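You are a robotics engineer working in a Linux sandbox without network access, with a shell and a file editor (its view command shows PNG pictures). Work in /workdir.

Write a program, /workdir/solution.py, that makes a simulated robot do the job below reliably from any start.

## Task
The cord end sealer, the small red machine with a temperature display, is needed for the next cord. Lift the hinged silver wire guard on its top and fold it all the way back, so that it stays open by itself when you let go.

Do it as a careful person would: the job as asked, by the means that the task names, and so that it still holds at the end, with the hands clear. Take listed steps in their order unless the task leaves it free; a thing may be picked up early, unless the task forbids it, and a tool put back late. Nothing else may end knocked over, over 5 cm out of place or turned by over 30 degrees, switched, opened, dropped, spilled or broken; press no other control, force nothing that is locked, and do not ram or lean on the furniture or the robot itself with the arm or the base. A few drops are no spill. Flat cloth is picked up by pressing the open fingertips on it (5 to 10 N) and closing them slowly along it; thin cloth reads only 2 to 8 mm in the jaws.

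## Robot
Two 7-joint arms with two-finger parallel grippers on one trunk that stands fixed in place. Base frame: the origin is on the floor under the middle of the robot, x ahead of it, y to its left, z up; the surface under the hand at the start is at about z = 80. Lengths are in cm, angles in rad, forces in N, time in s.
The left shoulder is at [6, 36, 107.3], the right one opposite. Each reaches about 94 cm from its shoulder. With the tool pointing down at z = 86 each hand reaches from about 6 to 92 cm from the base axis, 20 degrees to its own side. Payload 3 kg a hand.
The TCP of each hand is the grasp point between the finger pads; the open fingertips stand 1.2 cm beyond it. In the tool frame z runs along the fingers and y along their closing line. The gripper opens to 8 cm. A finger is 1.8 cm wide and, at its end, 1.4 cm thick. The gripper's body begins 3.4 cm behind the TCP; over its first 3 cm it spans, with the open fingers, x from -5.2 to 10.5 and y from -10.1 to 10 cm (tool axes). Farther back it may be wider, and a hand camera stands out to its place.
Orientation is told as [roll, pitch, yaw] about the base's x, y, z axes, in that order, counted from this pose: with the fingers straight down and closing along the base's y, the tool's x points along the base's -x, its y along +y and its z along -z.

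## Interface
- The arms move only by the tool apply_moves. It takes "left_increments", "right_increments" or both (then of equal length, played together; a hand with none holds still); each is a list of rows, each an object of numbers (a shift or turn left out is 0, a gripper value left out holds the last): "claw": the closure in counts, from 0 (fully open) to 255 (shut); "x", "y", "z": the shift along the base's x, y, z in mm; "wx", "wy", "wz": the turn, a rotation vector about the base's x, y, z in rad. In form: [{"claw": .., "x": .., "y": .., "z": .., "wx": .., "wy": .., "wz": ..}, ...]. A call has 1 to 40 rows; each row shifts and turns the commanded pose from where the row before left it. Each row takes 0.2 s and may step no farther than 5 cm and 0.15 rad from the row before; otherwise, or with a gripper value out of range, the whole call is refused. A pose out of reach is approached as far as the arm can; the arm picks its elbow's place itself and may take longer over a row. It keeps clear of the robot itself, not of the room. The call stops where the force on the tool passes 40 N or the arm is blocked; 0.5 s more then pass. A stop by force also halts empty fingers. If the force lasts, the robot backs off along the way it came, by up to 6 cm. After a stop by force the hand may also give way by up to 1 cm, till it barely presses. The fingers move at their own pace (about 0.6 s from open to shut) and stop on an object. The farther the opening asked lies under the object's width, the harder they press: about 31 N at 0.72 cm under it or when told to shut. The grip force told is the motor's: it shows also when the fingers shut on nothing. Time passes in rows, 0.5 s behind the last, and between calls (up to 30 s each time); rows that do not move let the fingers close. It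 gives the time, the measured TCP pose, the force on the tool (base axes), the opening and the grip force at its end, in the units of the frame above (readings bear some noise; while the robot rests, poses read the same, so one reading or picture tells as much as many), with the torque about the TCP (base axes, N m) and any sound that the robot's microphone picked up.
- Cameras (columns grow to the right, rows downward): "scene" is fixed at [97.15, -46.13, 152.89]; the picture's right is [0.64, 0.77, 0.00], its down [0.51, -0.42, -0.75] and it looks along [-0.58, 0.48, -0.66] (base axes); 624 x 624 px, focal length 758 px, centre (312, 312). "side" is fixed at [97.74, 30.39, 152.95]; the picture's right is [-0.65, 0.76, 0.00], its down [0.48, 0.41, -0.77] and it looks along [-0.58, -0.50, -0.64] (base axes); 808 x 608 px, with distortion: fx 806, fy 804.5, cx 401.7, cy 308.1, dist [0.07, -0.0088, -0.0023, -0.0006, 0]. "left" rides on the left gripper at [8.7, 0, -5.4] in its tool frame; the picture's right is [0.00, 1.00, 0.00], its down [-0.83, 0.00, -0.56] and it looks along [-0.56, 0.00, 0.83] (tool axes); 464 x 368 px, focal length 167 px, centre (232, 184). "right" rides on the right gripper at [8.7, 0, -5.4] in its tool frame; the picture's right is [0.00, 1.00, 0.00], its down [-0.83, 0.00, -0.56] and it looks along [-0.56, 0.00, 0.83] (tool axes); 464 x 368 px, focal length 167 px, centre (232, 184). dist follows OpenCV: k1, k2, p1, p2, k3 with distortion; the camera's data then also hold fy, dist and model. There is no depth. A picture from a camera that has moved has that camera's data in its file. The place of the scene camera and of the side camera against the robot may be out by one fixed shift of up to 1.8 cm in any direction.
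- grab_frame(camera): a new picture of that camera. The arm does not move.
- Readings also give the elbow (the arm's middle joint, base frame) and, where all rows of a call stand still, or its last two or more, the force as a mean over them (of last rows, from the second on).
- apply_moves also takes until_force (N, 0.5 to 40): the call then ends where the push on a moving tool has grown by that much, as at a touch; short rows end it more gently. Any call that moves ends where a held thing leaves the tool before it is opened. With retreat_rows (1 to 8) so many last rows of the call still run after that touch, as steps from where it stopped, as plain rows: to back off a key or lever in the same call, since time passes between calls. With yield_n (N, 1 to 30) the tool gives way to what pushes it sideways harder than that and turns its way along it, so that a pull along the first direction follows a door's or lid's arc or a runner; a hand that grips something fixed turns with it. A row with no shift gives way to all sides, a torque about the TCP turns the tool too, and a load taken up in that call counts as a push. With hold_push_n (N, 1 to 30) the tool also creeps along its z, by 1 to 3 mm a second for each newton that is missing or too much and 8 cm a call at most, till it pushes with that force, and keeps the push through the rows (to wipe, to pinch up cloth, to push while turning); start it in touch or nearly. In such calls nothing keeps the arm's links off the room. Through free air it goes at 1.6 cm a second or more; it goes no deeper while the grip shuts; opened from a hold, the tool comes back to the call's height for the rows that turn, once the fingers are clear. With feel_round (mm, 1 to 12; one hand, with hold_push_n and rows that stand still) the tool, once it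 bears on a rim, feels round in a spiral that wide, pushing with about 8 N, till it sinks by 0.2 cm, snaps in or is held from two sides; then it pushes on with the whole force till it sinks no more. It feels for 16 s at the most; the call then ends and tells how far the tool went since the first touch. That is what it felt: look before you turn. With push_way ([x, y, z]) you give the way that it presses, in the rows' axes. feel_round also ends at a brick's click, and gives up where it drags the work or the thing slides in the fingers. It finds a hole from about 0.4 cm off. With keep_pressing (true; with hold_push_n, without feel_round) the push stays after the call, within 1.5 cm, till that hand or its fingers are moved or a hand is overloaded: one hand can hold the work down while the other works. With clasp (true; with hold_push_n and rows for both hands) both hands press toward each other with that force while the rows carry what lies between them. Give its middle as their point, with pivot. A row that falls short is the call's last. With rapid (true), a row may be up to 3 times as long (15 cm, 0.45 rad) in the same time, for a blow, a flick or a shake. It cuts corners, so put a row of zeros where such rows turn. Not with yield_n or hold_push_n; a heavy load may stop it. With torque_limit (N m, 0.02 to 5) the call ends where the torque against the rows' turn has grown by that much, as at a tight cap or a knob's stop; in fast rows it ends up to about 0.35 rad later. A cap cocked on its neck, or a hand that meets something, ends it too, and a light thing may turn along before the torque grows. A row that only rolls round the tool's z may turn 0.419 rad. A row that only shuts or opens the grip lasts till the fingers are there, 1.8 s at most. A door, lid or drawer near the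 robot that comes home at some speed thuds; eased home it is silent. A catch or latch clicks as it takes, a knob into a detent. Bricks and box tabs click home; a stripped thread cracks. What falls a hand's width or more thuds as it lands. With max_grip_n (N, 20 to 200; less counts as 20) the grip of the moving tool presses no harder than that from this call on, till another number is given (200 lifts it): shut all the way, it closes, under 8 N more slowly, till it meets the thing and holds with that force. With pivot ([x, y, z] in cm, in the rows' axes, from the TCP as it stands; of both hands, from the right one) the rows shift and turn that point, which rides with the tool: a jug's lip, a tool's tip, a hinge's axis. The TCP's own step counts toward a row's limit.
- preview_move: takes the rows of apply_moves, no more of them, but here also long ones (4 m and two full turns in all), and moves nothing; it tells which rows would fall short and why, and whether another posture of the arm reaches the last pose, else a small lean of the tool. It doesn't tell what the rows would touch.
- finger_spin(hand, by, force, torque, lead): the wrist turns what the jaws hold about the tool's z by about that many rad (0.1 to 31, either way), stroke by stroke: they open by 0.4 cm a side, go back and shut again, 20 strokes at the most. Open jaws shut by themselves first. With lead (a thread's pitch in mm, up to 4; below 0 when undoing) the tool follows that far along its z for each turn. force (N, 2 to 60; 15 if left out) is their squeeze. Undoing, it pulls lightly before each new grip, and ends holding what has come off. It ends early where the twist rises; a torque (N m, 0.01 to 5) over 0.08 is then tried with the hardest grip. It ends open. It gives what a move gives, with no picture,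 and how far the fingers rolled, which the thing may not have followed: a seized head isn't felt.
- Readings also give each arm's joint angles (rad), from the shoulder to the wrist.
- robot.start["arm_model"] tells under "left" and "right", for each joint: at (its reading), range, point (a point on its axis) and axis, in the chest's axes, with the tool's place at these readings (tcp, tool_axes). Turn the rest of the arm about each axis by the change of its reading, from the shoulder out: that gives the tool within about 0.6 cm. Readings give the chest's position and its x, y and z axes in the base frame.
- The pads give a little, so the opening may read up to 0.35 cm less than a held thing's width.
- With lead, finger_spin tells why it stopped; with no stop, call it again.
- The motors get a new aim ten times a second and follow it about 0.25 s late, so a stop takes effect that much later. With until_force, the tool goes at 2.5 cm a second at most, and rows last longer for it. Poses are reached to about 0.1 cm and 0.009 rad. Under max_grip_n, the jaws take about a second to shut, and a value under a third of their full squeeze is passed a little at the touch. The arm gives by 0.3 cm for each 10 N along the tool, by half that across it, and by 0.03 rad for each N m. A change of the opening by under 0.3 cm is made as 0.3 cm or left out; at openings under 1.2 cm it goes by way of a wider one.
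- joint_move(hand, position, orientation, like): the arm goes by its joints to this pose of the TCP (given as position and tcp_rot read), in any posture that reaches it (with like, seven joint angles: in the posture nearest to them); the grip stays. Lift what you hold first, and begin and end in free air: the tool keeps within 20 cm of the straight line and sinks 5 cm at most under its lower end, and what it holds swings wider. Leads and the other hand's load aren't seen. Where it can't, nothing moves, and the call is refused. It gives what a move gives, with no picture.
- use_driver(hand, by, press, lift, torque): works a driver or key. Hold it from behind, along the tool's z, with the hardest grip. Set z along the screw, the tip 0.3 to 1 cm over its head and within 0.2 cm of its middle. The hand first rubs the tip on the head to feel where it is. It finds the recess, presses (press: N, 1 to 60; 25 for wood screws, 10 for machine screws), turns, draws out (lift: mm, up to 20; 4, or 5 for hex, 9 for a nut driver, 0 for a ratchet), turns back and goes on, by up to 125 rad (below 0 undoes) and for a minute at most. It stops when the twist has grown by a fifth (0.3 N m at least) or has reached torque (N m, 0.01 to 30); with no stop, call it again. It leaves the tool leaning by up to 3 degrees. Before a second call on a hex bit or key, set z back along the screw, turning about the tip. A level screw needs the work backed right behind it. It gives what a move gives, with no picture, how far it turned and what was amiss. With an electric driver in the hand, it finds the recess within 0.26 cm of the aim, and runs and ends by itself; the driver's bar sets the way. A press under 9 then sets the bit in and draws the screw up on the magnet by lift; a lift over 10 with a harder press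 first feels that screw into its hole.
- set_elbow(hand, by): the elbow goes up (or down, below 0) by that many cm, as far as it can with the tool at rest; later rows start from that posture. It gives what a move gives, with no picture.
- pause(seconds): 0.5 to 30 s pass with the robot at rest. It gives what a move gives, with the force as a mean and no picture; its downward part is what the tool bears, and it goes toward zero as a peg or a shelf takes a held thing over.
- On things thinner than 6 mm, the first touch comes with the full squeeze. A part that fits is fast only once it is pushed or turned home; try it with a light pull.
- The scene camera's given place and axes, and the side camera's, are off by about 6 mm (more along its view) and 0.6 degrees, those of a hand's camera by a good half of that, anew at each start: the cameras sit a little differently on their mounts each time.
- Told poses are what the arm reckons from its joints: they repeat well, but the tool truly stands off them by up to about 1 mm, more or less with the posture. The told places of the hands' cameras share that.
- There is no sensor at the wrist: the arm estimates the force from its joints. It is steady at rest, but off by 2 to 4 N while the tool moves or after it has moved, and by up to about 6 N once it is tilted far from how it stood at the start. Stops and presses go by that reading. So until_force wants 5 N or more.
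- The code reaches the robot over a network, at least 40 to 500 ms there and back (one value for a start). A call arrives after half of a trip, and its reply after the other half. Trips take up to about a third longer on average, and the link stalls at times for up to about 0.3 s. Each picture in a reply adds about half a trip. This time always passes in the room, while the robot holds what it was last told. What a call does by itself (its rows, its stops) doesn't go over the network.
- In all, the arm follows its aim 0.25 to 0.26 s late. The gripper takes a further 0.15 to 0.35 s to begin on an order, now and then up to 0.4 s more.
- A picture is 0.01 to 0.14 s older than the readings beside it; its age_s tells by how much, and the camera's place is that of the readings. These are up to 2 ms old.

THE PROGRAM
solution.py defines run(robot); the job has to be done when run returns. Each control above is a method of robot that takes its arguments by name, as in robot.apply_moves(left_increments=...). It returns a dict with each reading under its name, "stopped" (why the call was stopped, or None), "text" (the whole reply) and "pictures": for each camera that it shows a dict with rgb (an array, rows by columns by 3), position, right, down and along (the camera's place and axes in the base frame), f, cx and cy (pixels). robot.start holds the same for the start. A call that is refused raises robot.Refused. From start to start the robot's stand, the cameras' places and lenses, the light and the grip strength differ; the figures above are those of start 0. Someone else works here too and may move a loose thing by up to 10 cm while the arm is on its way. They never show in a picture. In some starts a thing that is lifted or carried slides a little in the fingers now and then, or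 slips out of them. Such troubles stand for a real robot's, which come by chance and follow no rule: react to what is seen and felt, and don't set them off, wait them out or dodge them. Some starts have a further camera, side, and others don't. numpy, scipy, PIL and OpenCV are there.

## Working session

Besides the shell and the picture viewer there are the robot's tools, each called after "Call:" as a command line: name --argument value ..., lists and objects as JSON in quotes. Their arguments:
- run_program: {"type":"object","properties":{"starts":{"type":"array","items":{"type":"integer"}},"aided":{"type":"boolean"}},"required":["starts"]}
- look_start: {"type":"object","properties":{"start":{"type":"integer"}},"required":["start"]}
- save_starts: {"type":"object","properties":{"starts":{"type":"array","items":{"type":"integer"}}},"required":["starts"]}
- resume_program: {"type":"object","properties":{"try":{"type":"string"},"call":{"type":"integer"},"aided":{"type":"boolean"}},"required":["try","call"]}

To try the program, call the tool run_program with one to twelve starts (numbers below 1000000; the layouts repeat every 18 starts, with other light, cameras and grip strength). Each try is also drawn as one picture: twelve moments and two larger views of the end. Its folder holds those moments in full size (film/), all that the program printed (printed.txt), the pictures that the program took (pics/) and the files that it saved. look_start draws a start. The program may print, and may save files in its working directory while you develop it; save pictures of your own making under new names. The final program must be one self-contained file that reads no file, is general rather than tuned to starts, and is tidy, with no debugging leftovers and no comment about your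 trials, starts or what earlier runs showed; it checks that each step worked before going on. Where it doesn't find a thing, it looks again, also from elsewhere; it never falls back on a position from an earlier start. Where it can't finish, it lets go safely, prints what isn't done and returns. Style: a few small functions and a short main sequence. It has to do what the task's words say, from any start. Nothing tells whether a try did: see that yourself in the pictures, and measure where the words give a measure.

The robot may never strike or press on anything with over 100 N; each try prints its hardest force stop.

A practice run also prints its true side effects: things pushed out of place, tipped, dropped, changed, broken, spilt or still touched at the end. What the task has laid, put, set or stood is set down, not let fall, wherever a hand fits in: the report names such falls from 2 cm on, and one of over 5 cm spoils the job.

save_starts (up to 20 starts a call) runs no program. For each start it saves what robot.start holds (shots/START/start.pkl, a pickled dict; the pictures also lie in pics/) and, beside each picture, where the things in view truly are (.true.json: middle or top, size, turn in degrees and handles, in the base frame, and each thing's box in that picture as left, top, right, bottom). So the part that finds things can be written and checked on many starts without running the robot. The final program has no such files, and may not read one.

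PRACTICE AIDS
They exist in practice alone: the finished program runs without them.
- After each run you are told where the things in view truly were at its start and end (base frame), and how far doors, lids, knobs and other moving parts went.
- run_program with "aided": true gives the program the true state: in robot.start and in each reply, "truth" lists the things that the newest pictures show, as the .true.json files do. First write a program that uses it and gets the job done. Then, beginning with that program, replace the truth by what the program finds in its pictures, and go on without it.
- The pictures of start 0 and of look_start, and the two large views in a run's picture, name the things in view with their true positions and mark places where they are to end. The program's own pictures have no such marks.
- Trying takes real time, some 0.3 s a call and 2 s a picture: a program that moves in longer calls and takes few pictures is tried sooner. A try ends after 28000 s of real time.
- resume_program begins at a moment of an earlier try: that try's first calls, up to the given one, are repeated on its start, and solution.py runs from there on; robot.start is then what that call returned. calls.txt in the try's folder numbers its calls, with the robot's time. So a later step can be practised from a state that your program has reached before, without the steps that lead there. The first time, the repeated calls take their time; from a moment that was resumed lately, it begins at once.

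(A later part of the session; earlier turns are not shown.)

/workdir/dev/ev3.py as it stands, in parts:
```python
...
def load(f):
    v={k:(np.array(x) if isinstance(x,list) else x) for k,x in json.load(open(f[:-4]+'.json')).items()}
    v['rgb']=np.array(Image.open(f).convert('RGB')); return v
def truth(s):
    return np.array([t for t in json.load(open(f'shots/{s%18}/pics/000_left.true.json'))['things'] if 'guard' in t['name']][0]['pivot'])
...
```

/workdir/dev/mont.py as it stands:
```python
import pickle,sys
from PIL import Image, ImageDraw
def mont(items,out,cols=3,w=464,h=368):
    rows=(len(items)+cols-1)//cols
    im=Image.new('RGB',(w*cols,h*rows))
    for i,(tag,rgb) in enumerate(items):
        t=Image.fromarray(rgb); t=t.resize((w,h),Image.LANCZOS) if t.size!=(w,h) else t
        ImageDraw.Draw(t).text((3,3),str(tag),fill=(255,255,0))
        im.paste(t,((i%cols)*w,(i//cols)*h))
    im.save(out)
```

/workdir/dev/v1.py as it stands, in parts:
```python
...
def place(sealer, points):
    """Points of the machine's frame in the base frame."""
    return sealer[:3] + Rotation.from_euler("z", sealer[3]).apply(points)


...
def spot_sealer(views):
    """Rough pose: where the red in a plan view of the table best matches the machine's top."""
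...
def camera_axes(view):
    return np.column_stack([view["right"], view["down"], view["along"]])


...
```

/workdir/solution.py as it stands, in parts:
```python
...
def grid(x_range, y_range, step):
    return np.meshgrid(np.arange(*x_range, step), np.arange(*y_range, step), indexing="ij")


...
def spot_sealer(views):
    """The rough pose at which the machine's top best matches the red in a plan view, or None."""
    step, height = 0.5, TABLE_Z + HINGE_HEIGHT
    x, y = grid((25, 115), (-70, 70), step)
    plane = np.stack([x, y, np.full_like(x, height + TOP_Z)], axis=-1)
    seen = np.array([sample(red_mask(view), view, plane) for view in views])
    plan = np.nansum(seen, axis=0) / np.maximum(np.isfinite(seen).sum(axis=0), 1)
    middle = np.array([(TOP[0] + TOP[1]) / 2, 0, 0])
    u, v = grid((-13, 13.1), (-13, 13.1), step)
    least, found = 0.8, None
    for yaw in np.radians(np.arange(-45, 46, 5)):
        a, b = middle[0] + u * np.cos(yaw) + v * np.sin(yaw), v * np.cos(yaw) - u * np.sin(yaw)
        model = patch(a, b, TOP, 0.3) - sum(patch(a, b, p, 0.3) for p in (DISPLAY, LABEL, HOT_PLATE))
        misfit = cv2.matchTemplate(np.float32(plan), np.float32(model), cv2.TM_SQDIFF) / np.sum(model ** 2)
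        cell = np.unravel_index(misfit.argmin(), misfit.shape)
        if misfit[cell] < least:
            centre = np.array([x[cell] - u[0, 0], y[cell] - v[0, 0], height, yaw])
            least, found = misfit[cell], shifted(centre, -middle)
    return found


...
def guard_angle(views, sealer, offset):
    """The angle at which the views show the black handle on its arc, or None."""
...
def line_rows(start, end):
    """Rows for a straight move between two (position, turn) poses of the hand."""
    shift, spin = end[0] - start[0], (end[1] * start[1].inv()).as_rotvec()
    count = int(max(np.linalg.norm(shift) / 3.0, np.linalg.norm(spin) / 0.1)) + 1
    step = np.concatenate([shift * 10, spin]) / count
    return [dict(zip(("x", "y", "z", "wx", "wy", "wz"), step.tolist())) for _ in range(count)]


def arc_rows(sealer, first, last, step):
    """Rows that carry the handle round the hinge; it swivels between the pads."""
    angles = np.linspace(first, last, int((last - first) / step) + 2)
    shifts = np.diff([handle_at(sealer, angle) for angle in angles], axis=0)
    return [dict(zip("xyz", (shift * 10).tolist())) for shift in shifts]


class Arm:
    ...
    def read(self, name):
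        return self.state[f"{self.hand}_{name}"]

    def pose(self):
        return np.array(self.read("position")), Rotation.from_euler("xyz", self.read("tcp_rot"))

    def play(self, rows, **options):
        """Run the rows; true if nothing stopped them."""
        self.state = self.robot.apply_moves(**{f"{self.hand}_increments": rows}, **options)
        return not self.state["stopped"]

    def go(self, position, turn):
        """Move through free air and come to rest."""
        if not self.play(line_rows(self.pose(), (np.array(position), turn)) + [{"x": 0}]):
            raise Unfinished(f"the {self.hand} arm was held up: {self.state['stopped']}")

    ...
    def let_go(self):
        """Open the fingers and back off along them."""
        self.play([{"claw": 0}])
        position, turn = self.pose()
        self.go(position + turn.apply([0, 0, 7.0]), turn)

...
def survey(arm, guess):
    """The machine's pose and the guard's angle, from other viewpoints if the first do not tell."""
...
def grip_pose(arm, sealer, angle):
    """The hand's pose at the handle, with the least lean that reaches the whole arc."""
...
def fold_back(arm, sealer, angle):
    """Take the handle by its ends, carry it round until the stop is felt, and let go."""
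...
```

```bash
cd /workdir && cat > dev/ev5.py <<'E'
from ev3 import *
for cams in (None,['scene','left','right']):
    for s in range(18):
        d=pickle.load(open(f'shots/{s}/start.pkl','rb')); P=truth(s)
        vs=[d['pictures'][c] for c in (cams or d['pictures'])]
        r=S.spot_sealer(vs); l0=G['least']
        hid=[]
        for v in vs:
            pts=np.array([[x,y,z] for x in(-18,2) for y in(-8,8) for z in(-6,1)])+P
            ray=(pts-v['position'])@S.camera_axes(v); uv=ray[:,:2]/ray[:,2:]*v['f']+[v['cx'],v['cy']]
            im=v['rgb'].copy(); cv2.fillConvexPoly(im,cv2.convexHull(uv.astype(np.int32)),(128,128,128)); hid.append(dict(v,rgb=im))
        r2=S.spot_sealer(hid)
        print(s,len(vs),'%.2f'%l0,P,'| hidden %.2f'%G['least'],r2)
E
python3 dev/ev5.py
```

```text
0 4 0.29 [76.5 -7.5 85.9] | hidden 0.71 [107.16  53.66  85.9    0.79]
1 4 0.31 [71.5 -2.5 85.9] | hidden 0.65 [102.66  60.66  85.9    0.79]
2 4 0.30 [76.5 -2.5 85.9] | hidden 0.65 [107.16  60.16  85.9    0.79]
3 4 0.36 [81.5  2.5 85.9] | hidden 0.74 [107.16  59.16  85.9    0.79]
4 4 0.28 [76.5 -7.5 85.9] | hidden 0.69 [106.66  54.66  85.9    0.79]
5 4 0.32 [71.5 -2.5 85.9] | hidden 0.61 [107.52  48.76  85.9   -0.35]
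6 4 0.40 [76.5 -2.5 85.9] | hidden 0.71 [106.66  56.66  85.9    0.79]
7 4 0.32 [81.5  2.5 85.9] | hidden 0.74 [ 75.38 -22.89  85.9   -0.17]
8 4 0.28 [76.5 -7.5 85.9] | hidden 0.67 [105.66  54.16  85.9    0.79]
9 4 0.30 [71.5 -2.5 85.9] | hidden 0.63 [106.02  54.24  85.9    0.35]
10 4 0.24 [76.5 -2.5 85.9] | hidden 0.70 [107.16  59.16  85.9    0.79]
11 4 0.29 [81.5  2.5 85.9] | hidden 0.74 [ 75.47 -21.2   85.9   -0.09]
12 4 0.33 [71.5 -2.5 85.9] | hidden 0.76 [ 65.88 -28.39  85.9   -0.17]
13 4 0.31 [76.5 -2.5 85.9] | hidden 0.67 [107.16  59.16  85.9    0.79]
14 4 0.32 [81.5  2.5 85.9] | hidden 0.77 [ 75.5 -19.5  85.9   0. ]
15 4 0.28 [71.5 -2.5 85.9] | hidden 0.61 [107.02  54.24  85.9    0.35]
16 4 0.30 [76.5 -2.5 85.9] | hidden 0.71 [107.16  58.66  85.9    0.79]
17 4 0.45 [81.5  2.5 85.9] | hidden 0.74 [107.73  32.57  85.9    0.26]
0 3 0.32 [76.5 -7.5 85.9] | hidden 0.71 [107.16  53.66  85.9    0.79]
1 3 0.29 [71.5 -2.5 85.9] | hidden 0.65 [102.66  60.66  85.9    0.79]
2 3 0.34 [76.5 -2.5 85.9] | hidden 0.66 [106.66  59.66  85.9    0.79]
3 3 0.37 [81.5  2.5 85.9] | hidden 0.74 [107.16  59.16  85.9    0.79]
4 3 0.28 [76.5 -7.5 85.9] | hidden 0.69 [106.66  54.66  85.9    0.79]
5 3 0.30 [71.5 -2.5 85.9] | hidden 0.61 [107.52  48.76  85.9   -0.35]
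6 3 0.36 [76.5 -2.5 85.9] | hidden 0.71 [106.66  56.66  85.9    0.79]
7 3 0.31 [81.5  2.5 85.9] | hidden 0.76 [ 74.73 -23.57  85.9   -0.26]
8 3 0.23 [76.5 -7.5 85.9] | hidden 0.67 [105.66  54.16  85.9    0.79]
9 3 0.27 [71.5 -2.5 85.9] | hidden 0.63 [106.02  54.24  85.9    0.35]
10 3 0.21 [76.5 -2.5 85.9] | hidden 0.70 [107.16  59.16  85.9    0.79]
11 3 0.30 [81.5  2.5 85.9] | hidden 0.76 [ 71.93 -16.5   85.9    0.52]
12 3 0.39 [71.5 -2.5 85.9] | hidden 0.77 [ 65.73 -29.07  85.9   -0.26]
13 3 0.38 [76.5 -2.5 85.9] | hidden 0.67 [107.16  59.16  85.9    0.79]
14 3 0.37 [81.5  2.5 85.9] | hidden 0.76 [ 75.5 -19.5  85.9   0. ]
15 3 0.28 [71.5 -2.5 85.9] | hidden 0.68 [107.23  53.57  85.9    0.26]
16 3 0.31 [76.5 -2.5 85.9] | hidden 0.71 [107.16  58.66  85.9    0.79]
17 3 0.53 [81.5  2.5 85.9] | hidden 0.74 [107.73  32.57  85.9    0.26]
```

View /workdir/start0/pics/000_scene.png

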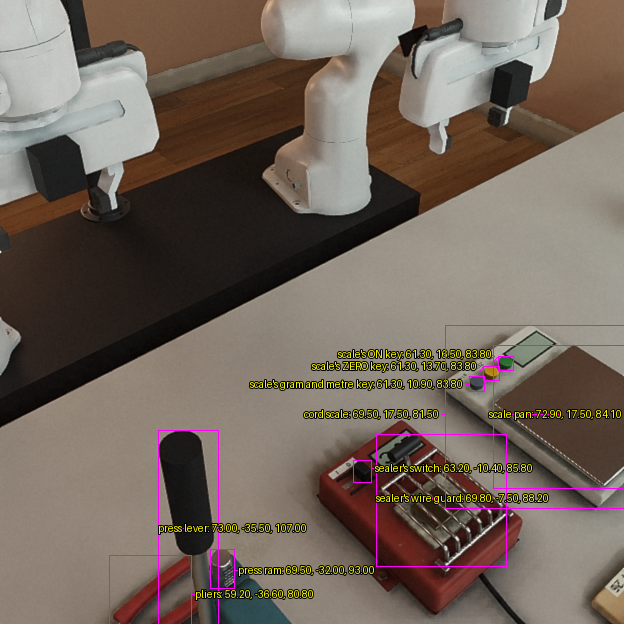

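Call:
save_starts --starts '[1000,1001,1002,1003,1004,1005,1006,1007,1008,1009,1010,1011,1012,1013,1014,1015,1016,1017,1018,1019]'

```text
shots/1000: start.pkl, pics/000_scene.true.json, pics/000_right.true.json, pics/000_left.true.json, pics/000_side.true.json
shots/1001: start.pkl, pics/000_scene.true.json, pics/000_right.true.json, pics/000_left.true.json, pics/000_side.true.json
shots/1002: start.pkl, pics/000_scene.true.json, pics/000_right.true.json, pics/000_left.true.json, pics/000_side.true.json
shots/1003: start.pkl, pics/000_scene.true.json, pics/000_right.true.json, pics/000_left.true.json, pics/000_side.true.json
shots/1004: start.pkl, pics/000_scene.true.json, pics/000_right.true.json, pics/000_left.true.json, pics/000_side.true.json
shots/1005: start.pkl, pics/000_scene.true.json, pics/000_right.true.json, pics/000_left.true.json, pics/000_side.true.json
shots/1006: start.pkl, pics/000_scene.true.json, pics/000_right.true.json, pics/000_left.true.json, pics/000_side.true.json
shots/1007: start.pkl, pics/000_scene.true.json, pics/000_right.true.json, pics/000_left.true.json, pics/000_side.true.json
shots/1008: start.pkl, pics/000_scene.true.json, pics/000_right.true.json, pics/000_left.true.json, pics/000_side.true.json
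shots/1009: start.pkl, pics/000_scene.true.json, pics/000_right.true.json, pics/000_left.true.json, pics/000_side.true.json
shots/1010: start.pkl, pics/000_scene.true.json, pics/000_right.true.json, pics/000_left.true.json, pics/000_side.true.json
shots/1011: start.pkl, pics/000_scene.true.json, pics/000_right.true.json, pics/000_left.true.json, pics/000_side.true.json
shots/1012: start.pkl, pics/000_scene.true.json, pics/000_right.true.json, pics/000_left.true.json, pics/000_side.true.json
shots/1013: start.pkl, pics/000_scene.true.json, pics/000_right.true.json, pics/000_left.true.json, pics/000_side.true.json
shots/1014: start.pkl, pics/000_scene.true.json, pics/000_right.true.json, pics/000_left.true.json, pics/000_side.true.json
shots/1015: start.pkl, pics/000_scene.true.json, pics/000_right.true.json, pics/000_left.true.json, pics/000_side.true.json
shots/1016: start.pkl, pics/000_scene.true.json, pics/000_right.true.json, pics/000_left.true.json, pics/000_side.true.json
shots/1017: start.pkl, pics/000_scene.true.json, pics/000_right.true.json, pics/000_left.true.json, pics/000_side.true.json
shots/1018: start.pkl, pics/000_scene.true.json, pics/000_right.true.json, pics/000_left.true.json, pics/000_side.true.json
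shots/1019: start.pkl, pics/000_scene.true.json, pics/000_right.true.json, pics/000_left.true.json, pics/000_side.true.json
```

Call:
save_starts --starts '[1020,1021,1022,1023,1024,1025,1026,1027,1028,1029,1030,1031,1032,1033,1034,1035,1036,1037,1038,1039]'

```text
shots/1020: start.pkl, pics/000_scene.true.json, pics/000_right.true.json, pics/000_left.true.json, pics/000_side.true.json
shots/1021: start.pkl, pics/000_scene.true.json, pics/000_right.true.json, pics/000_left.true.json, pics/000_side.true.json
shots/1022: start.pkl, pics/000_scene.true.json, pics/000_right.true.json, pics/000_left.true.json, pics/000_side.true.json
shots/1023: start.pkl, pics/000_scene.true.json, pics/000_right.true.json, pics/000_left.true.json, pics/000_side.true.json
shots/1024: start.pkl, pics/000_scene.true.json, pics/000_right.true.json, pics/000_left.true.json, pics/000_side.true.json
shots/1025: start.pkl, pics/000_scene.true.json, pics/000_right.true.json, pics/000_left.true.json, pics/000_side.true.json
shots/1026: start.pkl, pics/000_scene.true.json, pics/000_right.true.json, pics/000_left.true.json, pics/000_side.true.json
shots/1027: start.pkl, pics/000_scene.true.json, pics/000_right.true.json, pics/000_left.true.json, pics/000_side.true.json
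shots/1028: start.pkl, pics/000_scene.true.json, pics/000_right.true.json, pics/000_left.true.json, pics/000_side.true.json
shots/1029: start.pkl, pics/000_scene.true.json, pics/000_right.true.json, pics/000_left.true.json, pics/000_side.true.json
shots/1030: start.pkl, pics/000_scene.true.json, pics/000_right.true.json, pics/000_left.true.json, pics/000_side.true.json
shots/1031: start.pkl, pics/000_scene.true.json, pics/000_right.true.json, pics/000_left.true.json, pics/000_side.true.json
shots/1032: start.pkl, pics/000_scene.true.json, pics/000_right.true.json, pics/000_left.true.json, pics/000_side.true.json
shots/1033: start.pkl, pics/000_scene.true.json, pics/000_right.true.json, pics/000_left.true.json, pics/000_side.true.json
shots/1034: start.pkl, pics/000_scene.true.json, pics/000_right.true.json, pics/000_left.true.json, pics/000_side.true.json
shots/1035: start.pkl, pics/000_scene.true.json, pics/000_right.true.json, pics/000_left.true.json, pics/000_side.true.json
shots/1036: start.pkl, pics/000_scene.true.json, pics/000_right.true.json, pics/000_left.true.json, pics/000_side.true.json
shots/1037: start.pkl, pics/000_scene.true.json, pics/000_right.true.json, pics/000_left.true.json, pics/000_side.true.json
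shots/1038: start.pkl, pics/000_scene.true.json, pics/000_right.true.json, pics/000_left.true.json, pics/000_side.true.json
shots/1039: start.pkl, pics/000_scene.true.json, pics/000_right.true.json, pics/000_left.true.json, pics/000_side.true.json
```

```bash
cd /workdir && cat > dev/ev5.py <<'E'
from ev3 import *
from multiprocessing import Pool
def one(s):
    d=pickle.load(open(f'shots/{s}/start.pkl','rb'))
    P=np.array([t for t in json.load(open(f'shots/{s}/pics/000_left.true.json'))['things'] if 'guard' in t['name']][0]['pivot'])
    out=[]
    for cams in (None,['scene','left','right']):
        vs=[d['pictures'][c] for c in (cams or d['pictures'])]
        r=S.spot_sealer(vs); l0=G['least']
        err=np.nan if r is None else np.linalg.norm(S.place(r,S.PANEL)[:2]-(P+S.PANEL)[:2])
        hid=[]
        for v in vs:
            pts=np.array([[x,y,z] for x in(-18,2) for y in(-8,8) for z in(-6,1)])+P
            ray=(pts-v['position'])@S.camera_axes(v); uv=ray[:,:2]/ray[:,2:]*v['f']+[v['cx'],v['cy']]
            im=v['rgb'].copy(); cv2.fillConvexPoly(im,cv2.convexHull(uv.astype(np.int32)),(128,128,128)); hid.append(dict(v,rgb=im))
        r2=S.spot_sealer(hid)
        out+= [l0,err,G['least']]
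    return [s,np.abs(P-truth(s)).max()]+out
if __name__=='__main__':
    ss=sorted(int(p.split('/')[1]) for p in glob.glob('shots/*'))
    R=np.array(Pool(4).map(one,ss))
    print('layout diff',R[:,1].max())
    print('min',np.nanmin(R[:,2:],0),'max',np.nanmax(R[:,2:],0),'missed',np.isnan(R[:,[3,6]]).sum(0))
    print(R[np.argsort(-R[:,5])[:8]])
    print(R[np.argsort(R[:,7])[:5]])
E
nproc; python3 dev/ev5.py
```

```text
2
layout diff 0.0
min [0.22 0.   0.59 0.21 0.   0.59] max [0.45 1.57 0.77 0.53 1.55 0.78] missed [0 0]
[[  17.      0.      0.45    0.98    0.74    0.53    1.55    0.74]
 [1033.      0.      0.4     0.5     0.73    0.46    0.71    0.71]
 [1025.      0.      0.36    0.5     0.77    0.43    0.5     0.71]
 [1015.      0.      0.34    1.09    0.75    0.41    0.98    0.76]
 [  12.      0.      0.33    0.5     0.76    0.39    0.71    0.77]
 [  13.      0.      0.31    0.71    0.67    0.38    0.5     0.67]
 [   3.      0.      0.36    0.5     0.74    0.37    0.      0.74]
 [  14.      0.      0.32    0.      0.77    0.37    0.      0.76]]
[[1032.      0.      0.3     0.5     0.59    0.28    0.5     0.59]
 [1030.      0.      0.31    0.      0.6     0.33    0.      0.6 ]
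 [1020.      0.      0.27    0.5     0.6     0.23    0.5     0.6 ]
 [1017.      0.      0.26    0.      0.61    0.3     0.      0.61]
 [1038.      0.      0.27    0.5     0.61    0.26    0.71    0.61]]
```

```bash
cd /workdir && cat > dev/m1.py <<'E'
import glob,numpy as np
from PIL import Image
from mont import mont
it=[]
for r in ('006_start9','006_start11','006_start20'):
    fs=[f for f in sorted(glob.glob(f'runs/{r}/pics/*.png')) if '/000_' not in f]
    print(r,[f.split('/')[-1] for f in fs])
    for f in fs[3:4]+fs[-3:][1:]: it.append((f[5:],np.array(Image.open(f).convert('RGB'))))
mont(it,'/tmp/m1.png')
E
python3 dev/m1.py
```

```text
006_start9 ['007_right.png', '010_right.png', '012_right.png', '014_right.png', '028_right.png', '030_right.png', '033_right.png']
006_start11 ['008_left.png', '010_left.png', '013_left.png', '015_left.png', '029_left.png', '031_left.png', '034_left.png']
006_start20 ['008_right.png', '010_right.png', '013_right.png', '015_right.png', '029_right.png', '032_right.png', '034_right.png']
```

View /tmp/m1.png

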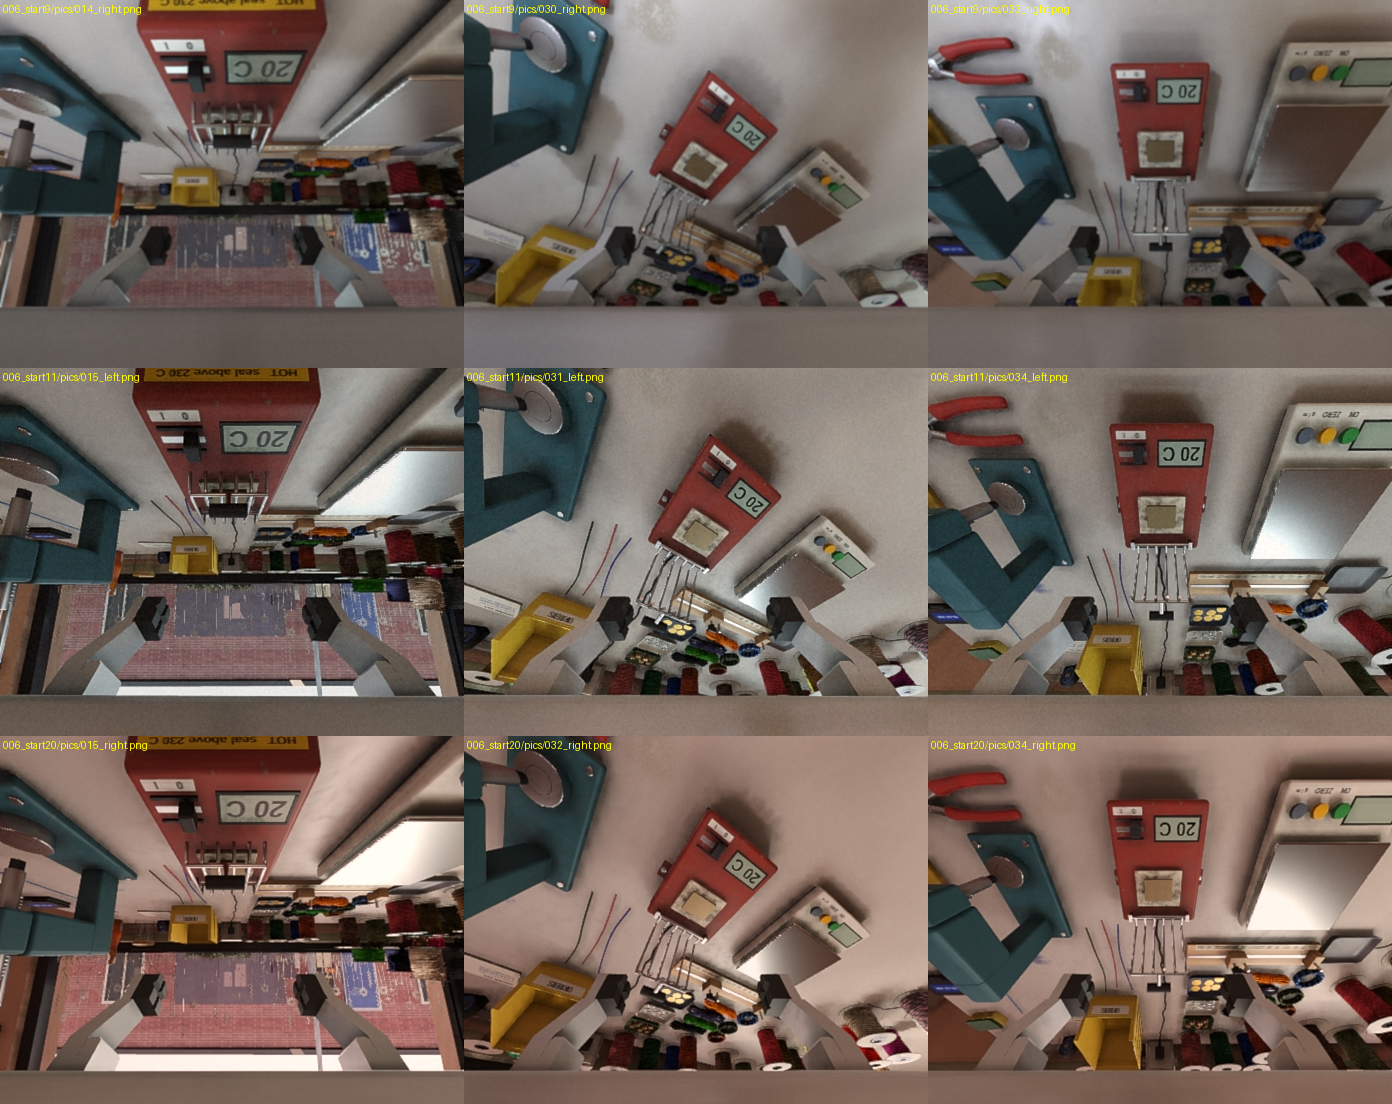

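```bash
cd /workdir && python3 - <<'E'
import json
for t in json.load(open('shots/0/pics/000_left.true.json'))['things']:
    if 'guard' in t['name']: print(t)
E
cat runs/006_start9/calls.txt | cut -c1-200; cat runs/006_start9/printed.txt | cut -c1-250; ls runs/006_start9
```

```text
{'name': "sealer's wire guard", 'centre': [69.8, -7.5, 88.2], 'handles': [[66.1, -7.5, 90.1]], 'moves': 'turns', 'axis': [0.0, 1.0, 0.0], 'pivot': [76.5, -7.5, 85.9], 'now': -0.0, 'shut_open': [0.0, 105.0], 'box': [120, 190, 167, 224]}
1 2.0 s apply_moves
2 3.5 s apply_moves
3 4.9 s apply_moves
4 6.9 s apply_moves
5 9.5 s apply_moves
6 9.5 s grab_frame
7 12.9 s apply_moves
8 13.0 s grab_frame
9 15.2 s apply_moves
10 15.3 s grab_frame
11 17.7 s apply_moves
12 17.8 s grab_frame
13 18.7 s preview_move
14 20.1 s apply_moves
15 22.7 s apply_moves
16 25.4 s apply_moves
17 33.8 s apply_moves
18 35.4 s apply_moves
19 36.5 s apply_moves
20 37.9 s apply_moves
21 40.3 s apply_moves
22 40.3 s grab_frame
23 43.8 s apply_moves
24 43.8 s grab_frame
25 46.0 s apply_moves
26 46.1 s grab_frame
27 48.5 s apply_moves
28 49.5 s apply_moves
DBG 2.0 [ 45.    25.33 111.85] [0.2, 0.3, -1.1] 8.0 None
DBG 3.5 [ 44.96  35.04 111.82] [-1.8, 0.6, -1.6] 8.0 None
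DBG 4.9 [ 45.01 -20.37 119.73] [0.2, -0.9, -2.1] 8.0 None
DBG 6.9 [ 44.95  -2.4  119.86] [0.2, -0.5, -0.1] 8.0 None
DBG 9.5 [ 63.57   0.44 103.79] [0.6, 0.2, 1.3] 8.0 None
DBG 12.9 [ 63.4   -5.55 104.06] [1.9, 1.4, -1.1] 8.0 None
DBG 15.2 [ 64.98  -2.47 104.84] [-0.3, -1.0, -1.6] 8.0 None
DBG 17.7 [56.57 -2.46 98.95] [0.9, -0.9, 0.5] 8.0 None
DBG measured [71.513, -2.451, 85.771, -0.003] [ 0.02  0.2  -0.44] 0.0 0.29
DBG lean 30
DBG 20.1 [58.48 -2.48 94.51] [-1.6, 0.9, 2.0] 8.0 None
DBG 22.7 [60.98 -2.36 90.16] [-2.3, -1.5, -0.3] 8.0 None
DBG 25.4 [60.98 -2.41 90.16] [0.6, -2.1, -0.4] 4.95 None
DBG 33.8 [77.26 -2.4  95.6 ] [0.4, -2.3, 1.5] 4.95 None
DBG 35.4 [78.14 -2.39 94.97] [-0.6, 0.7, 2.2] 4.95 stopped in row 5 (right hand): the force on the tool changed by as much as was asked; the commanded pose now lies on the row's line, as far along as the tool got
DBG 36.5 [78.12 -2.4  94.92] [-0.1, 0.8, 1.7] 7.96 None
DBG 37.9 [ 74.58  -2.38 100.93] [-0.2, -1.9, 1.5] 7.96 None
DBG 40.3 [ 63.06   0.66 103.87] [-0.2, -1.1, 1.0] 7.96 None
DBG 43.8 [ 63.09  -5.48 103.71] [2.4, 1.7, -0.3] 7.96 None
DBG 46.0 [ 64.5   -2.4  104.75] [1.1, -1.0, 0.0] 7.96 None
DBG angle 105.0 0.3
DBG 48.5 [ 44.94  -2.41 109.98] [0.8, -1.5, -2.9] 7.96 None
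DBG 49.5 [ 44.97  -2.41 109.98] [0.9, -1.6, -3.0] 7.96 None
The guard is folded all the way back and stays open.
calls.txt
film
film.png
pics
printed.txt
solution.py
```

```bash
cd /workdir && python3 - <<'E'
s=open('solution.py').read()
s=s.replace("x, y = grid((25, 115), (-70, 70), step)","x, y = grid((25, 105), (-65, 65), step)")
s=s.replace("least, found = 0.8, None","least, found = 0.65, None")
open('solution.py','w').write(s)
E
python3 dev/ev5.py; cp solution.py dev/v2.py
cat > dev/sched.py <<'E'


# ---- experiment: release part-way, survey, regrasp
def true_angle(robot):
    t = robot.grab_frame(camera="scene")["truth"]
    t = t["things"] if isinstance(t, dict) else t
    g = [x for x in t if "guard" in x["name"]]
    return g[0]["now"] if g else None


def open_guard(arm, guess):
    import pickle
    log = []
    orig = globals()["guard_angle"]
    keep = {}
    rec = globals()["reconcile"]
    def rec2(views, panels):
        keep["views"] = [dict(v) for v in views]
        keep["m"] = rec(views, panels)
        return keep["m"]
    globals()["reconcile"] = rec2
    sealer, angle = survey(arm, guess)
    log.append((true_angle(arm.robot), keep["views"], keep["m"]))
    k = int(abs(arm.robot.start["left_position"][0]) * 100) % 3
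    for target in np.array([40, 55, 70, 82, 90, 97]) + 2 * k - 2:
        if target < angle + 2:
            continue
        position, turn = grip_pose(arm, sealer, angle)
        arm.go(position + turn.apply([0, 0, 5.0]), turn)
        ok = arm.play(line_rows(arm.pose(), (position, turn)), until_force=10)
        arm.play([{"claw": 255}], max_grip_n=20)
        w = arm.read("opening")
        ok2 = arm.play(arc_rows(sealer, angle, target, 5), until_force=15)
        held = true_angle(arm.robot)
        arm.let_go()
        sealer, angle = survey(arm, sealer)
        log.append((true_angle(arm.robot), keep["views"], keep["m"]))
        print("tgt", target, ok, w, ok2, "held", held, "true", log[-1][0], "seen", angle)
    fold_back(arm, sealer, min(angle, 99))
    sealer, angle = survey(arm, sealer)
    log.append((true_angle(arm.robot), keep["views"], keep["m"]))
    print("end true", log[-1][0], "seen", angle)
    pickle.dump(log, open("log.pkl", "wb"))
E
cat dev/v2.py dev/sched.py > solution.py
```

```text
layout diff 0.0
min [0.22 0.   0.65 0.21 0.   0.65] max [0.45 1.57 0.65 0.53 1.55 0.65] missed [0 0]
[[  17.      0.      0.45    0.98    0.65    0.53    1.55    0.65]
 [1033.      0.      0.4     0.5     0.65    0.46    0.71    0.65]
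 [1025.      0.      0.36    0.5     0.65    0.43    0.5     0.65]
 [1015.      0.      0.34    1.09    0.65    0.41    0.98    0.65]
 [  12.      0.      0.33    0.5     0.65    0.39    0.71    0.65]
 [  13.      0.      0.31    0.71    0.65    0.38    0.5     0.65]
 [   3.      0.      0.36    0.5     0.65    0.37    0.      0.65]
 [  14.      0.      0.32    0.      0.65    0.37    0.      0.65]]
[[0.   0.   0.29 0.   0.65 0.32 0.   0.65]
 [1.   0.   0.31 0.   0.65 0.29 0.   0.65]
 [2.   0.   0.3  0.5  0.65 0.34 0.68 0.65]
 [3.   0.   0.36 0.5  0.65 0.37 0.   0.65]
 [4.   0.   0.28 0.   0.65 0.28 0.5  0.65]]
```

Call:
run_program --starts '[0,1,2,3]' --aided true

```text
start 0: the program ran to its end; ended at 175 s after 116 calls; force stops 0; side effects: none; picture: runs/009_start0/film.png
truly, at the start (base frame, cm): sealer's wire guard middle [69.8, -7.5, 88.2], turned to -0.0 degrees (shut 0.0, open 105.0); press lever middle [73.0, -35.5, 107.0], turned to -0.0 degrees (shut 0.0, open 72.0); scale's ZERO key middle [61.3, 13.7, 83.8], slid to -0.0 (shut 0.0, open 0.4); scale's ON key middle [61.3, 16.5, 83.8], slid to -0.0 (shut 0.0, open 0.4); scale's gram and metre key middle [61.3, 10.9, 83.8], slid to -0.0 (shut 0.0, open 0.4); press ram middle [69.5, -32.0, 93.0], slid to 0.0 (shut -0.1, open 2.4); scale pan middle [72.9, 17.5, 84.1], slid to -0.0 (shut -0.2, open 0.8); cord scale middle [69.5, 17.5, 81.5], turned -90.0 degrees; sealer's switch middle [63.2, -10.4, 85.8], slid to 0.0 (shut 0.0, open 1.6); pliers middle [59.2, -36.6, 80.8], turned -87.0 degrees
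truly, at the end (base frame, cm): sealer's wire guard middle [80.5, -7.5, 91.8], turned to 105.0 degrees (shut 0.0, open 105.0); sealer's switch middle [63.2, -10.4, 85.8], slid to 0.0 (shut 0.0, open 1.6); scale's gram and metre key middle [61.3, 10.9, 83.8], slid to -0.0 (shut 0.0, open 0.4); scale's ZERO key middle [61.3, 13.7, 83.8], slid to -0.0 (shut 0.0, open 0.4); scale's ON key middle [61.3, 16.5, 83.8], slid to -0.0 (shut 0.0, open 0.4); press ram middle [69.5, -32.0, 93.0], slid to 0.0 (shut -0.1, open 2.4); press lever middle [73.0, -35.5, 107.0], turned to -0.0 degrees (shut 0.0, open 72.0); pliers middle [59.2, -36.6, 80.8], turned -87.0 degrees; cord scale middle [69.5, 17.5, 81.5], turned -90.0 degrees; scale pan middle [72.9, 17.5, 84.1], slid to -0.0 (shut -0.2, open 0.8)
truly, parts that move: sealer's wire guard turns from 0 (shut) to 105 (open) degrees: -0 at the start, -0 to 105 on the way, 105 at the end; press lever turns from 0 (shut) to 72 (open) degrees: -0 at the start, -0 to -0 on the way, -0 at the end; scale's ZERO key slides from 0 (shut) to 4 (open) mm: -0 at the start, -0 to -0 on the way, -0 at the end; scale's ON key slides from 0 (shut) to 4 (open) mm: -0 at the start, -0 to -0 on the way, -0 at the end; scale's gram and metre key slides from 0 (shut) to 4 (open) mm: -0 at the start, -0 to -0 on the way, -0 at the end; press ram slides from -1 (shut) to 24 (open) mm: 0 at the start, 0 to 0 on the way, 0 at the end; scale pan slides from -2 (shut) to 8 (open) mm: -0 at the start, -0 to -0 on the way, -0 at the end; sealer's switch slides from 0 (shut) to 16 (open) mm: 0 at the start, 0 to 0 on the way, 0 at the end
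tgt 40 True 4.91 True held 39.7 true -0.0 seen 0.0
tgt 55 True 4.93 True held 55.2 true 55.0 seen 54.0
tgt 70 True 4.91 True held 71.0 true 71.3 seen 69.0
tgt 82 True 4.95 True held 84.3 true 84.6 seen 82.0
tgt 90 True 4.95 True held 93.0 true 105.0 seen 105.0
end true 105.0 seen 105.0
The guard is folded all the way back and stays open.

start 1: the program ran to its end; ended at 169 s after 116 calls; force stops 0; side effects: none; picture: runs/009_start1/film.png
truly, at the start (base frame, cm): sealer's wire guard middle [64.8, -2.5, 88.2], turned to -0.0 degrees (shut 0.0, open 105.0); press lever middle [68.0, -30.5, 107.0], turned to -0.0 degrees (shut 0.0, open 72.0); press ram middle [64.5, -27.0, 93.0], slid to 0.0 (shut -0.1, open 2.4); scale pan middle [67.9, 22.5, 84.1], slid to -0.0 (shut -0.2, open 0.8); scale's ZERO key middle [56.3, 18.7, 83.8], slid to -0.0 (shut 0.0, open 0.4); scale's gram and metre key middle [56.3, 15.9, 83.8], slid to -0.0 (shut 0.0, open 0.4); scale's ON key middle [56.3, 21.5, 83.8], slid to -0.0 (shut 0.0, open 0.4); cord scale middle [64.5, 22.5, 81.5], turned -90.0 degrees; pliers middle [54.2, -31.6, 80.8], turned -87.0 degrees; jig's thumb screw middle [85.5, 14.6, 85.8], turned to 0.0 degrees (shut 0.0, open 90.0); sealer's switch middle [58.2, -5.4, 85.8], slid to 0.0 (shut 0.0, open 1.6); jig's sliding post middle [85.6, 15.5, 82.9], slid to 0.0 (shut 0.0, open 8.0); winder's crank middle [65.0, -50.2, 88.6], turned to -0.0 degrees (shut 0.0, open 360.0); bracelet jig middle [85.5, 19.5, 83.1], turned -90.0 degrees; counter's reset key middle [56.7, -51.5, 84.2], slid to -0.0 (shut 0.0, open 0.4)
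truly, at the end (base frame, cm): sealer's wire guard middle [75.5, -2.5, 91.8], turned to 105.0 degrees (shut 0.0, open 105.0); sealer's switch middle [58.2, -5.4, 85.8], slid to 0.0 (shut 0.0, open 1.6); scale's gram and metre key middle [56.3, 15.9, 83.8], slid to -0.0 (shut 0.0, open 0.4); scale's ZERO key middle [56.3, 18.7, 83.8], slid to -0.0 (shut 0.0, open 0.4); press ram middle [64.5, -27.0, 93.0], slid to 0.0 (shut -0.1, open 2.4); press lever middle [68.0, -30.5, 107.0], turned to -0.0 degrees (shut 0.0, open 72.0); scale's ON key middle [56.3, 21.5, 83.8], slid to -0.0 (shut 0.0, open 0.4); pliers middle [54.2, -31.6, 80.8], turned -87.0 degrees; cord scale middle [64.5, 22.5, 81.5], turned -90.0 degrees; scale pan middle [67.9, 22.5, 84.1], slid to -0.0 (shut -0.2, open 0.8)
truly, parts that move: sealer's wire guard turns from 0 (shut) to 105 (open) degrees: -0 at the start, -0 to 105 on the way, 105 at the end; press lever turns from 0 (shut) to 72 (open) degrees: -0 at the start, -0 to -0 on the way, -0 at the end; press ram slides from -1 (shut) to 24 (open) mm: 0 at the start, 0 to 0 on the way, 0 at the end; scale pan slides from -2 (shut) to 8 (open) mm: -0 at the start, -0 to -0 on the way, -0 at the end; scale's ZERO key slides from 0 (shut) to 4 (open) mm: -0 at the start, -0 to -0 on the way, -0 at the end; scale's gram and metre key slides from 0 (shut) to 4 (open) mm: -0 at the start, -0 to -0 on the way, -0 at the end; scale's ON key slides from 0 (shut) to 4 (open) mm: -0 at the start, -0 to -0 on the way, -0 at the end; jig's thumb screw turns from 0 (shut) to 90 (open) degrees: 0 at the start, 0 to 0 on the way, 0 at the end
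tgt 40 True 4.93 True held 39.9 true -0.0 seen 0.0
tgt 55 True 4.93 True held 55.1 true 55.3 seen 54.0
tgt 70 True 4.93 True held 71.5 true 71.1 seen 70.0
tgt 82 True 4.93 True held 83.1 true 83.4 seen 81.0
tgt 90 True 4.96 True held 92.5 true 105.0 seen 105.0
end true 105.0 seen 103.0
The guard is folded all the way back and stays open.

start 2: the program ran to its end; ended at 193 s after 133 calls; force stops 0; side effects: none; picture: runs/009_start2/film.png
truly, at the start (base frame, cm): sealer's wire guard middle [69.8, -2.5, 88.2], turned to -0.0 degrees (shut 0.0, open 105.0); press lever middle [73.0, -30.5, 107.0], turned to -0.0 degrees (shut 0.0, open 72.0); press ram middle [69.5, -27.0, 93.0], slid to 0.0 (shut -0.1, open 2.4); scale's ON key middle [61.3, 21.5, 83.8], slid to -0.0 (shut 0.0, open 0.4); scale's ZERO key middle [61.3, 18.7, 83.8], slid to -0.0 (shut 0.0, open 0.4); pliers middle [59.2, -31.6, 80.8], turned -87.0 degrees; scale's gram and metre key middle [61.3, 15.9, 83.8], slid to -0.0 (shut 0.0, open 0.4); sealer's switch middle [63.2, -5.4, 85.8], slid to 0.0 (shut 0.0, open 1.6); scale pan middle [72.9, 22.5, 84.1], slid to -0.0 (shut -0.2, open 0.8); cord scale middle [69.5, 22.5, 81.5], turned -90.0 degrees; winder's crank middle [70.0, -50.2, 88.6], turned to -0.0 degrees (shut 0.0, open 360.0); counter's reset key middle [61.7, -51.5, 84.2], slid to -0.0 (shut 0.0, open 0.4)
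truly, at the end (base frame, cm): sealer's wire guard middle [80.5, -2.5, 91.8], turned to 105.0 degrees (shut 0.0, open 105.0); sealer's switch middle [63.2, -5.4, 85.8], slid to 0.0 (shut 0.0, open 1.6); scale's gram and metre key middle [61.3, 15.9, 83.8], slid to -0.0 (shut 0.0, open 0.4); scale's ZERO key middle [61.3, 18.7, 83.8], slid to -0.0 (shut 0.0, open 0.4); press ram middle [69.5, -27.0, 93.0], slid to 0.0 (shut -0.1, open 2.4); scale's ON key middle [61.3, 21.5, 83.8], slid to -0.0 (shut 0.0, open 0.4); press lever middle [73.0, -30.5, 107.0], turned to -0.0 degrees (shut 0.0, open 72.0); pliers middle [59.2, -31.6, 80.8], turned -87.0 degrees
truly, parts that move: sealer's wire guard turns from 0 (shut) to 105 (open) degrees: -0 at the start, -0 to 105 on the way, 105 at the end; press lever turns from 0 (shut) to 72 (open) degrees: -0 at the start, -0 to -0 on the way, -0 at the end; press ram slides from -1 (shut) to 24 (open) mm: 0 at the start, 0 to 0 on the way, 0 at the end; scale's ON key slides from 0 (shut) to 4 (open) mm: -0 at the start, -0 to -0 on the way, -0 at the end; scale's ZERO key slides from 0 (shut) to 4 (open) mm: -0 at the start, -0 to -0 on the way, -0 at the end; scale's gram and metre key slides from 0 (shut) to 4 (open) mm: -0 at the start, -0 to -0 on the way, -0 at the end; sealer's switch slides from 0 (shut) to 16 (open) mm: 0 at the start, 0 to 0 on the way, 0 at the end; scale pan slides from -2 (shut) to 8 (open) mm: -0 at the start, -0 to -0 on the way, -0 at the end
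tgt 38 True 4.93 True held 37.7 true -0.0 seen 0.0
tgt 53 True 4.93 True held 53.1 true 53.1 seen 53.0
tgt 68 True 4.9 True held 67.9 true 68.1 seen 68.0
tgt 80 True 4.93 True held 79.9 true 79.8 seen 79.0
tgt 88 True 4.93 True held 89.1 true 89.4 seen 89.0
tgt 95 True 4.93 True held 95.1 true 105.0 seen 105.0
end true 105.0 seen 105.0
The guard is folded all the way back and stays open.

start 3: the program ran to its end; ended at 257 s after 140 calls; force stops 0; side effects: none; picture: runs/009_start3/film.png
truly, at the start (base frame, cm): sealer's wire guard middle [74.8, 2.5, 88.2], turned to -0.0 degrees (shut 0.0, open 105.0); press lever middle [78.0, -25.5, 107.0], turned to -0.0 degrees (shut 0.0, open 72.0); press ram middle [74.5, -22.0, 93.0], slid to 0.0 (shut -0.1, open 2.4); scale's ZERO key middle [66.3, 23.7, 83.8], slid to -0.0 (shut 0.0, open 0.4); scale's ON key middle [66.3, 26.5, 83.8], slid to -0.0 (shut 0.0, open 0.4); scale's gram and metre key middle [66.3, 20.9, 83.8], slid to -0.0 (shut 0.0, open 0.4); scale pan middle [77.9, 27.5, 84.1], slid to -0.0 (shut -0.2, open 0.8); pliers middle [64.2, -26.6, 80.8], turned -87.0 degrees; sealer's switch middle [68.2, -0.4, 85.8], slid to 0.0 (shut 0.0, open 1.6); cord scale middle [74.5, 27.5, 81.5], turned -90.0 degrees; jig's thumb screw middle [95.5, 19.6, 85.8], turned to 0.0 degrees (shut 0.0, open 90.0); counter's reset key middle [66.7, -46.5, 84.2], slid to -0.0 (shut 0.0, open 0.4); winder's crank middle [75.0, -45.2, 88.6], turned to -0.0 degrees (shut 0.0, open 360.0); jig's sliding post middle [95.6, 20.5, 82.9], slid to 0.0 (shut 0.0, open 8.0)
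truly, at the end (base frame, cm): sealer's wire guard middle [85.5, 2.5, 91.8], turned to 105.0 degrees (shut 0.0, open 105.0); sealer's switch middle [68.2, -0.4, 85.8], slid to 0.0 (shut 0.0, open 1.6); press lever middle [78.0, -25.5, 107.0], turned to -0.0 degrees (shut 0.0, open 72.0); counter's reset key middle [66.7, -46.5, 84.2], slid to -0.0 (shut 0.0, open 0.4); press ram middle [74.5, -22.0, 93.0], slid to 0.0 (shut -0.1, open 2.4); pliers middle [64.2, -26.6, 80.8], turned -87.0 degrees; scale's gram and metre key middle [66.3, 20.9, 83.8], slid to -0.0 (shut 0.0, open 0.4); winder's crank middle [75.0, -45.2, 88.6], turned to -0.0 degrees (shut 0.0, open 360.0); scale's ZERO key middle [66.3, 23.7, 83.8], slid to -0.0 (shut 0.0, open 0.4); scale's ON key middle [66.3, 26.5, 83.8], slid to -0.0 (shut 0.0, open 0.4)
truly, parts that move: sealer's wire guard turns from 0 (shut) to 105 (open) degrees: -0 at the start, -0 to 105 on the way, 105 at the end; press lever turns from 0 (shut) to 72 (open) degrees: -0 at the start, -0 to -0 on the way, -0 at the end; press ram slides from -1 (shut) to 24 (open) mm: 0 at the start, 0 to 0 on the way, 0 at the end; scale's ZERO key slides from 0 (shut) to 4 (open) mm: -0 at the start, -0 to -0 on the way, -0 at the end; scale's ON key slides from 0 (shut) to 4 (open) mm: -0 at the start, -0 to -0 on the way, -0 at the end; scale's gram and metre key slides from 0 (shut) to 4 (open) mm: -0 at the start, -0 to -0 on the way, -0 at the end; scale pan slides from -2 (shut) to 8 (open) mm: -0 at the start, -0 to -0 on the way, -0 at the end; sealer's switch slides from 0 (shut) to 16 (open) mm: 0 at the start, 0 to 0 on the way, 0 at the end
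tgt 40 True 4.96 True held 40.1 true -0.0 seen 0.0
tgt 55 True 4.96 True held 54.8 true 54.9 seen 54.0
tgt 70 True 4.96 True held 70.9 true 71.0 seen 70.0
tgt 82 True 4.94 True held 82.6 true 82.7 seen 81.0
tgt 90 True 4.92 True held 91.4 true 91.5 seen 89.0
tgt 97 True 4.96 True held 99.3 true 105.0 seen 105.0
end true 105.0 seen 105.0
The guard is folded all the way back and stays open.
```

```bash
cd /workdir && cp dev/v2.py solution.py && cat > dev/ev6.py <<'E'
from ev3 import *
for r in sorted(glob.glob('runs/009_start*')):
    for t,views,m in pickle.load(open(r+'/log.pkl','rb')):
        o=[]
        for vs in (views[:3],views):
            S.guard_angle(vs,*m); c,a=G['c'],G['a']; i=c.argmax()
            o.append('pk %3d %.2f lo %.2f hi %.2f far %.2f'%(a[i],c[i],c[(a>80)&(a<97)].max(),c[a>=97].max(),c[np.abs(a-a[i])>25].max()))
        print(r[9:],'%5.1f'%t,' | '.join(o))
E
python3 dev/ev6.py
```

```text
start0  -0.0 pk  -1 0.26 lo 0.02 hi 0.02 far 0.08 | pk  -1 0.29 lo 0.05 hi 0.05 far 0.05
start0  -0.0 pk  -1 0.25 lo 0.02 hi 0.03 far 0.09 | pk  -1 0.28 lo 0.06 hi 0.06 far 0.06
start0  55.0 pk  54 0.36 lo 0.03 hi 0.03 far 0.04 | pk  54 0.31 lo 0.03 hi 0.03 far 0.04
start0  71.3 pk  69 0.36 lo 0.01 hi 0.02 far 0.09 | pk  69 0.31 lo 0.02 hi 0.02 far 0.04
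start0  84.6 pk  82 0.30 lo 0.30 hi 0.07 far 0.09 | pk  83 0.25 lo 0.25 hi 0.04 far 0.07
start0 105.0 pk 111 0.29 lo 0.25 hi 0.29 far 0.13 | pk  94 0.22 lo 0.22 hi 0.22 far 0.06
start0 105.0 pk 111 0.29 lo 0.25 hi 0.29 far 0.13 | pk  98 0.22 lo 0.22 hi 0.22 far 0.07
start1  -0.0 pk  -1 0.27 lo 0.01 hi 0.01 far 0.08 | pk  -1 0.30 lo 0.04 hi 0.05 far 0.09
start1  -0.0 pk  -1 0.27 lo 0.01 hi 0.01 far 0.07 | pk  -1 0.30 lo 0.02 hi 0.05 far 0.09
start1  55.3 pk  54 0.35 lo 0.01 hi 0.01 far 0.03 | pk  54 0.31 lo 0.02 hi 0.02 far 0.03
start1  71.1 pk  70 0.37 lo -0.01 hi 0.00 far 0.10 | pk  70 0.33 lo -0.01 hi -0.01 far 0.06
start1  83.4 pk  81 0.32 lo 0.32 hi 0.03 far 0.09 | pk  81 0.28 lo 0.28 hi 0.04 far 0.07
start1 105.0 pk 109 0.30 lo 0.26 hi 0.30 far 0.11 | pk 101 0.25 lo 0.22 hi 0.25 far 0.09
start1 105.0 pk 103 0.29 lo 0.26 hi 0.29 far 0.11 | pk 100 0.27 lo 0.24 hi 0.27 far 0.08
start2  -0.0 pk   0 0.33 lo 0.01 hi 0.01 far 0.06 | pk   0 0.33 lo 0.07 hi 0.07 far 0.08
start2  -0.0 pk   0 0.33 lo 0.01 hi 0.01 far 0.06 | pk   0 0.33 lo 0.06 hi 0.07 far 0.07
start2  53.1 pk  53 0.36 lo 0.01 hi 0.01 far 0.01 | pk  53 0.32 lo 0.03 hi 0.02 far 0.04
start2  68.1 pk  68 0.37 lo 0.01 hi 0.01 far 0.06 | pk  68 0.33 lo 0.03 hi 0.02 far 0.03
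start2  79.8 pk  79 0.33 lo 0.29 hi -0.01 far 0.07 | pk  79 0.29 lo 0.27 hi -0.00 far 0.08
start2  89.4 pk  89 0.33 lo 0.33 hi 0.26 far 0.07 | pk  90 0.31 lo 0.31 hi 0.20 far 0.07
start2 105.0 pk 107 0.31 lo 0.27 hi 0.31 far 0.08 | pk  98 0.26 lo 0.25 hi 0.26 far 0.06
start2 105.0 pk 107 0.32 lo 0.27 hi 0.32 far 0.07 | pk  98 0.26 lo 0.26 hi 0.26 far 0.07
start3  -0.0 pk  -1 0.29 lo -0.01 hi -0.00 far 0.08 | pk  -1 0.31 lo 0.03 hi 0.04 far 0.06
start3  -0.0 pk  -1 0.30 lo -0.01 hi -0.00 far 0.07 | pk  -1 0.31 lo 0.03 hi 0.04 far 0.07
start3  54.9 pk  54 0.37 lo -0.01 hi -0.00 far 0.02 | pk  54 0.33 lo 0.03 hi 0.01 far 0.05
start3  71.0 pk  70 0.37 lo -0.03 hi -0.02 far 0.09 | pk  70 0.33 lo -0.01 hi -0.02 far 0.05
start3  82.7 pk  81 0.33 lo 0.33 hi 0.04 far 0.09 | pk  81 0.30 lo 0.30 hi 0.05 far 0.06
start3  91.5 pk  89 0.33 lo 0.33 hi 0.27 far 0.09 | pk  92 0.30 lo 0.30 hi 0.22 far 0.05
start3 105.0 pk 108 0.32 lo 0.27 hi 0.32 far 0.10 | pk  99 0.25 lo 0.25 hi 0.25 far 0.05
start3 105.0 pk 108 0.32 lo 0.27 hi 0.32 far 0.10 | pk  99 0.25 lo 0.25 hi 0.25 far 0.06
```

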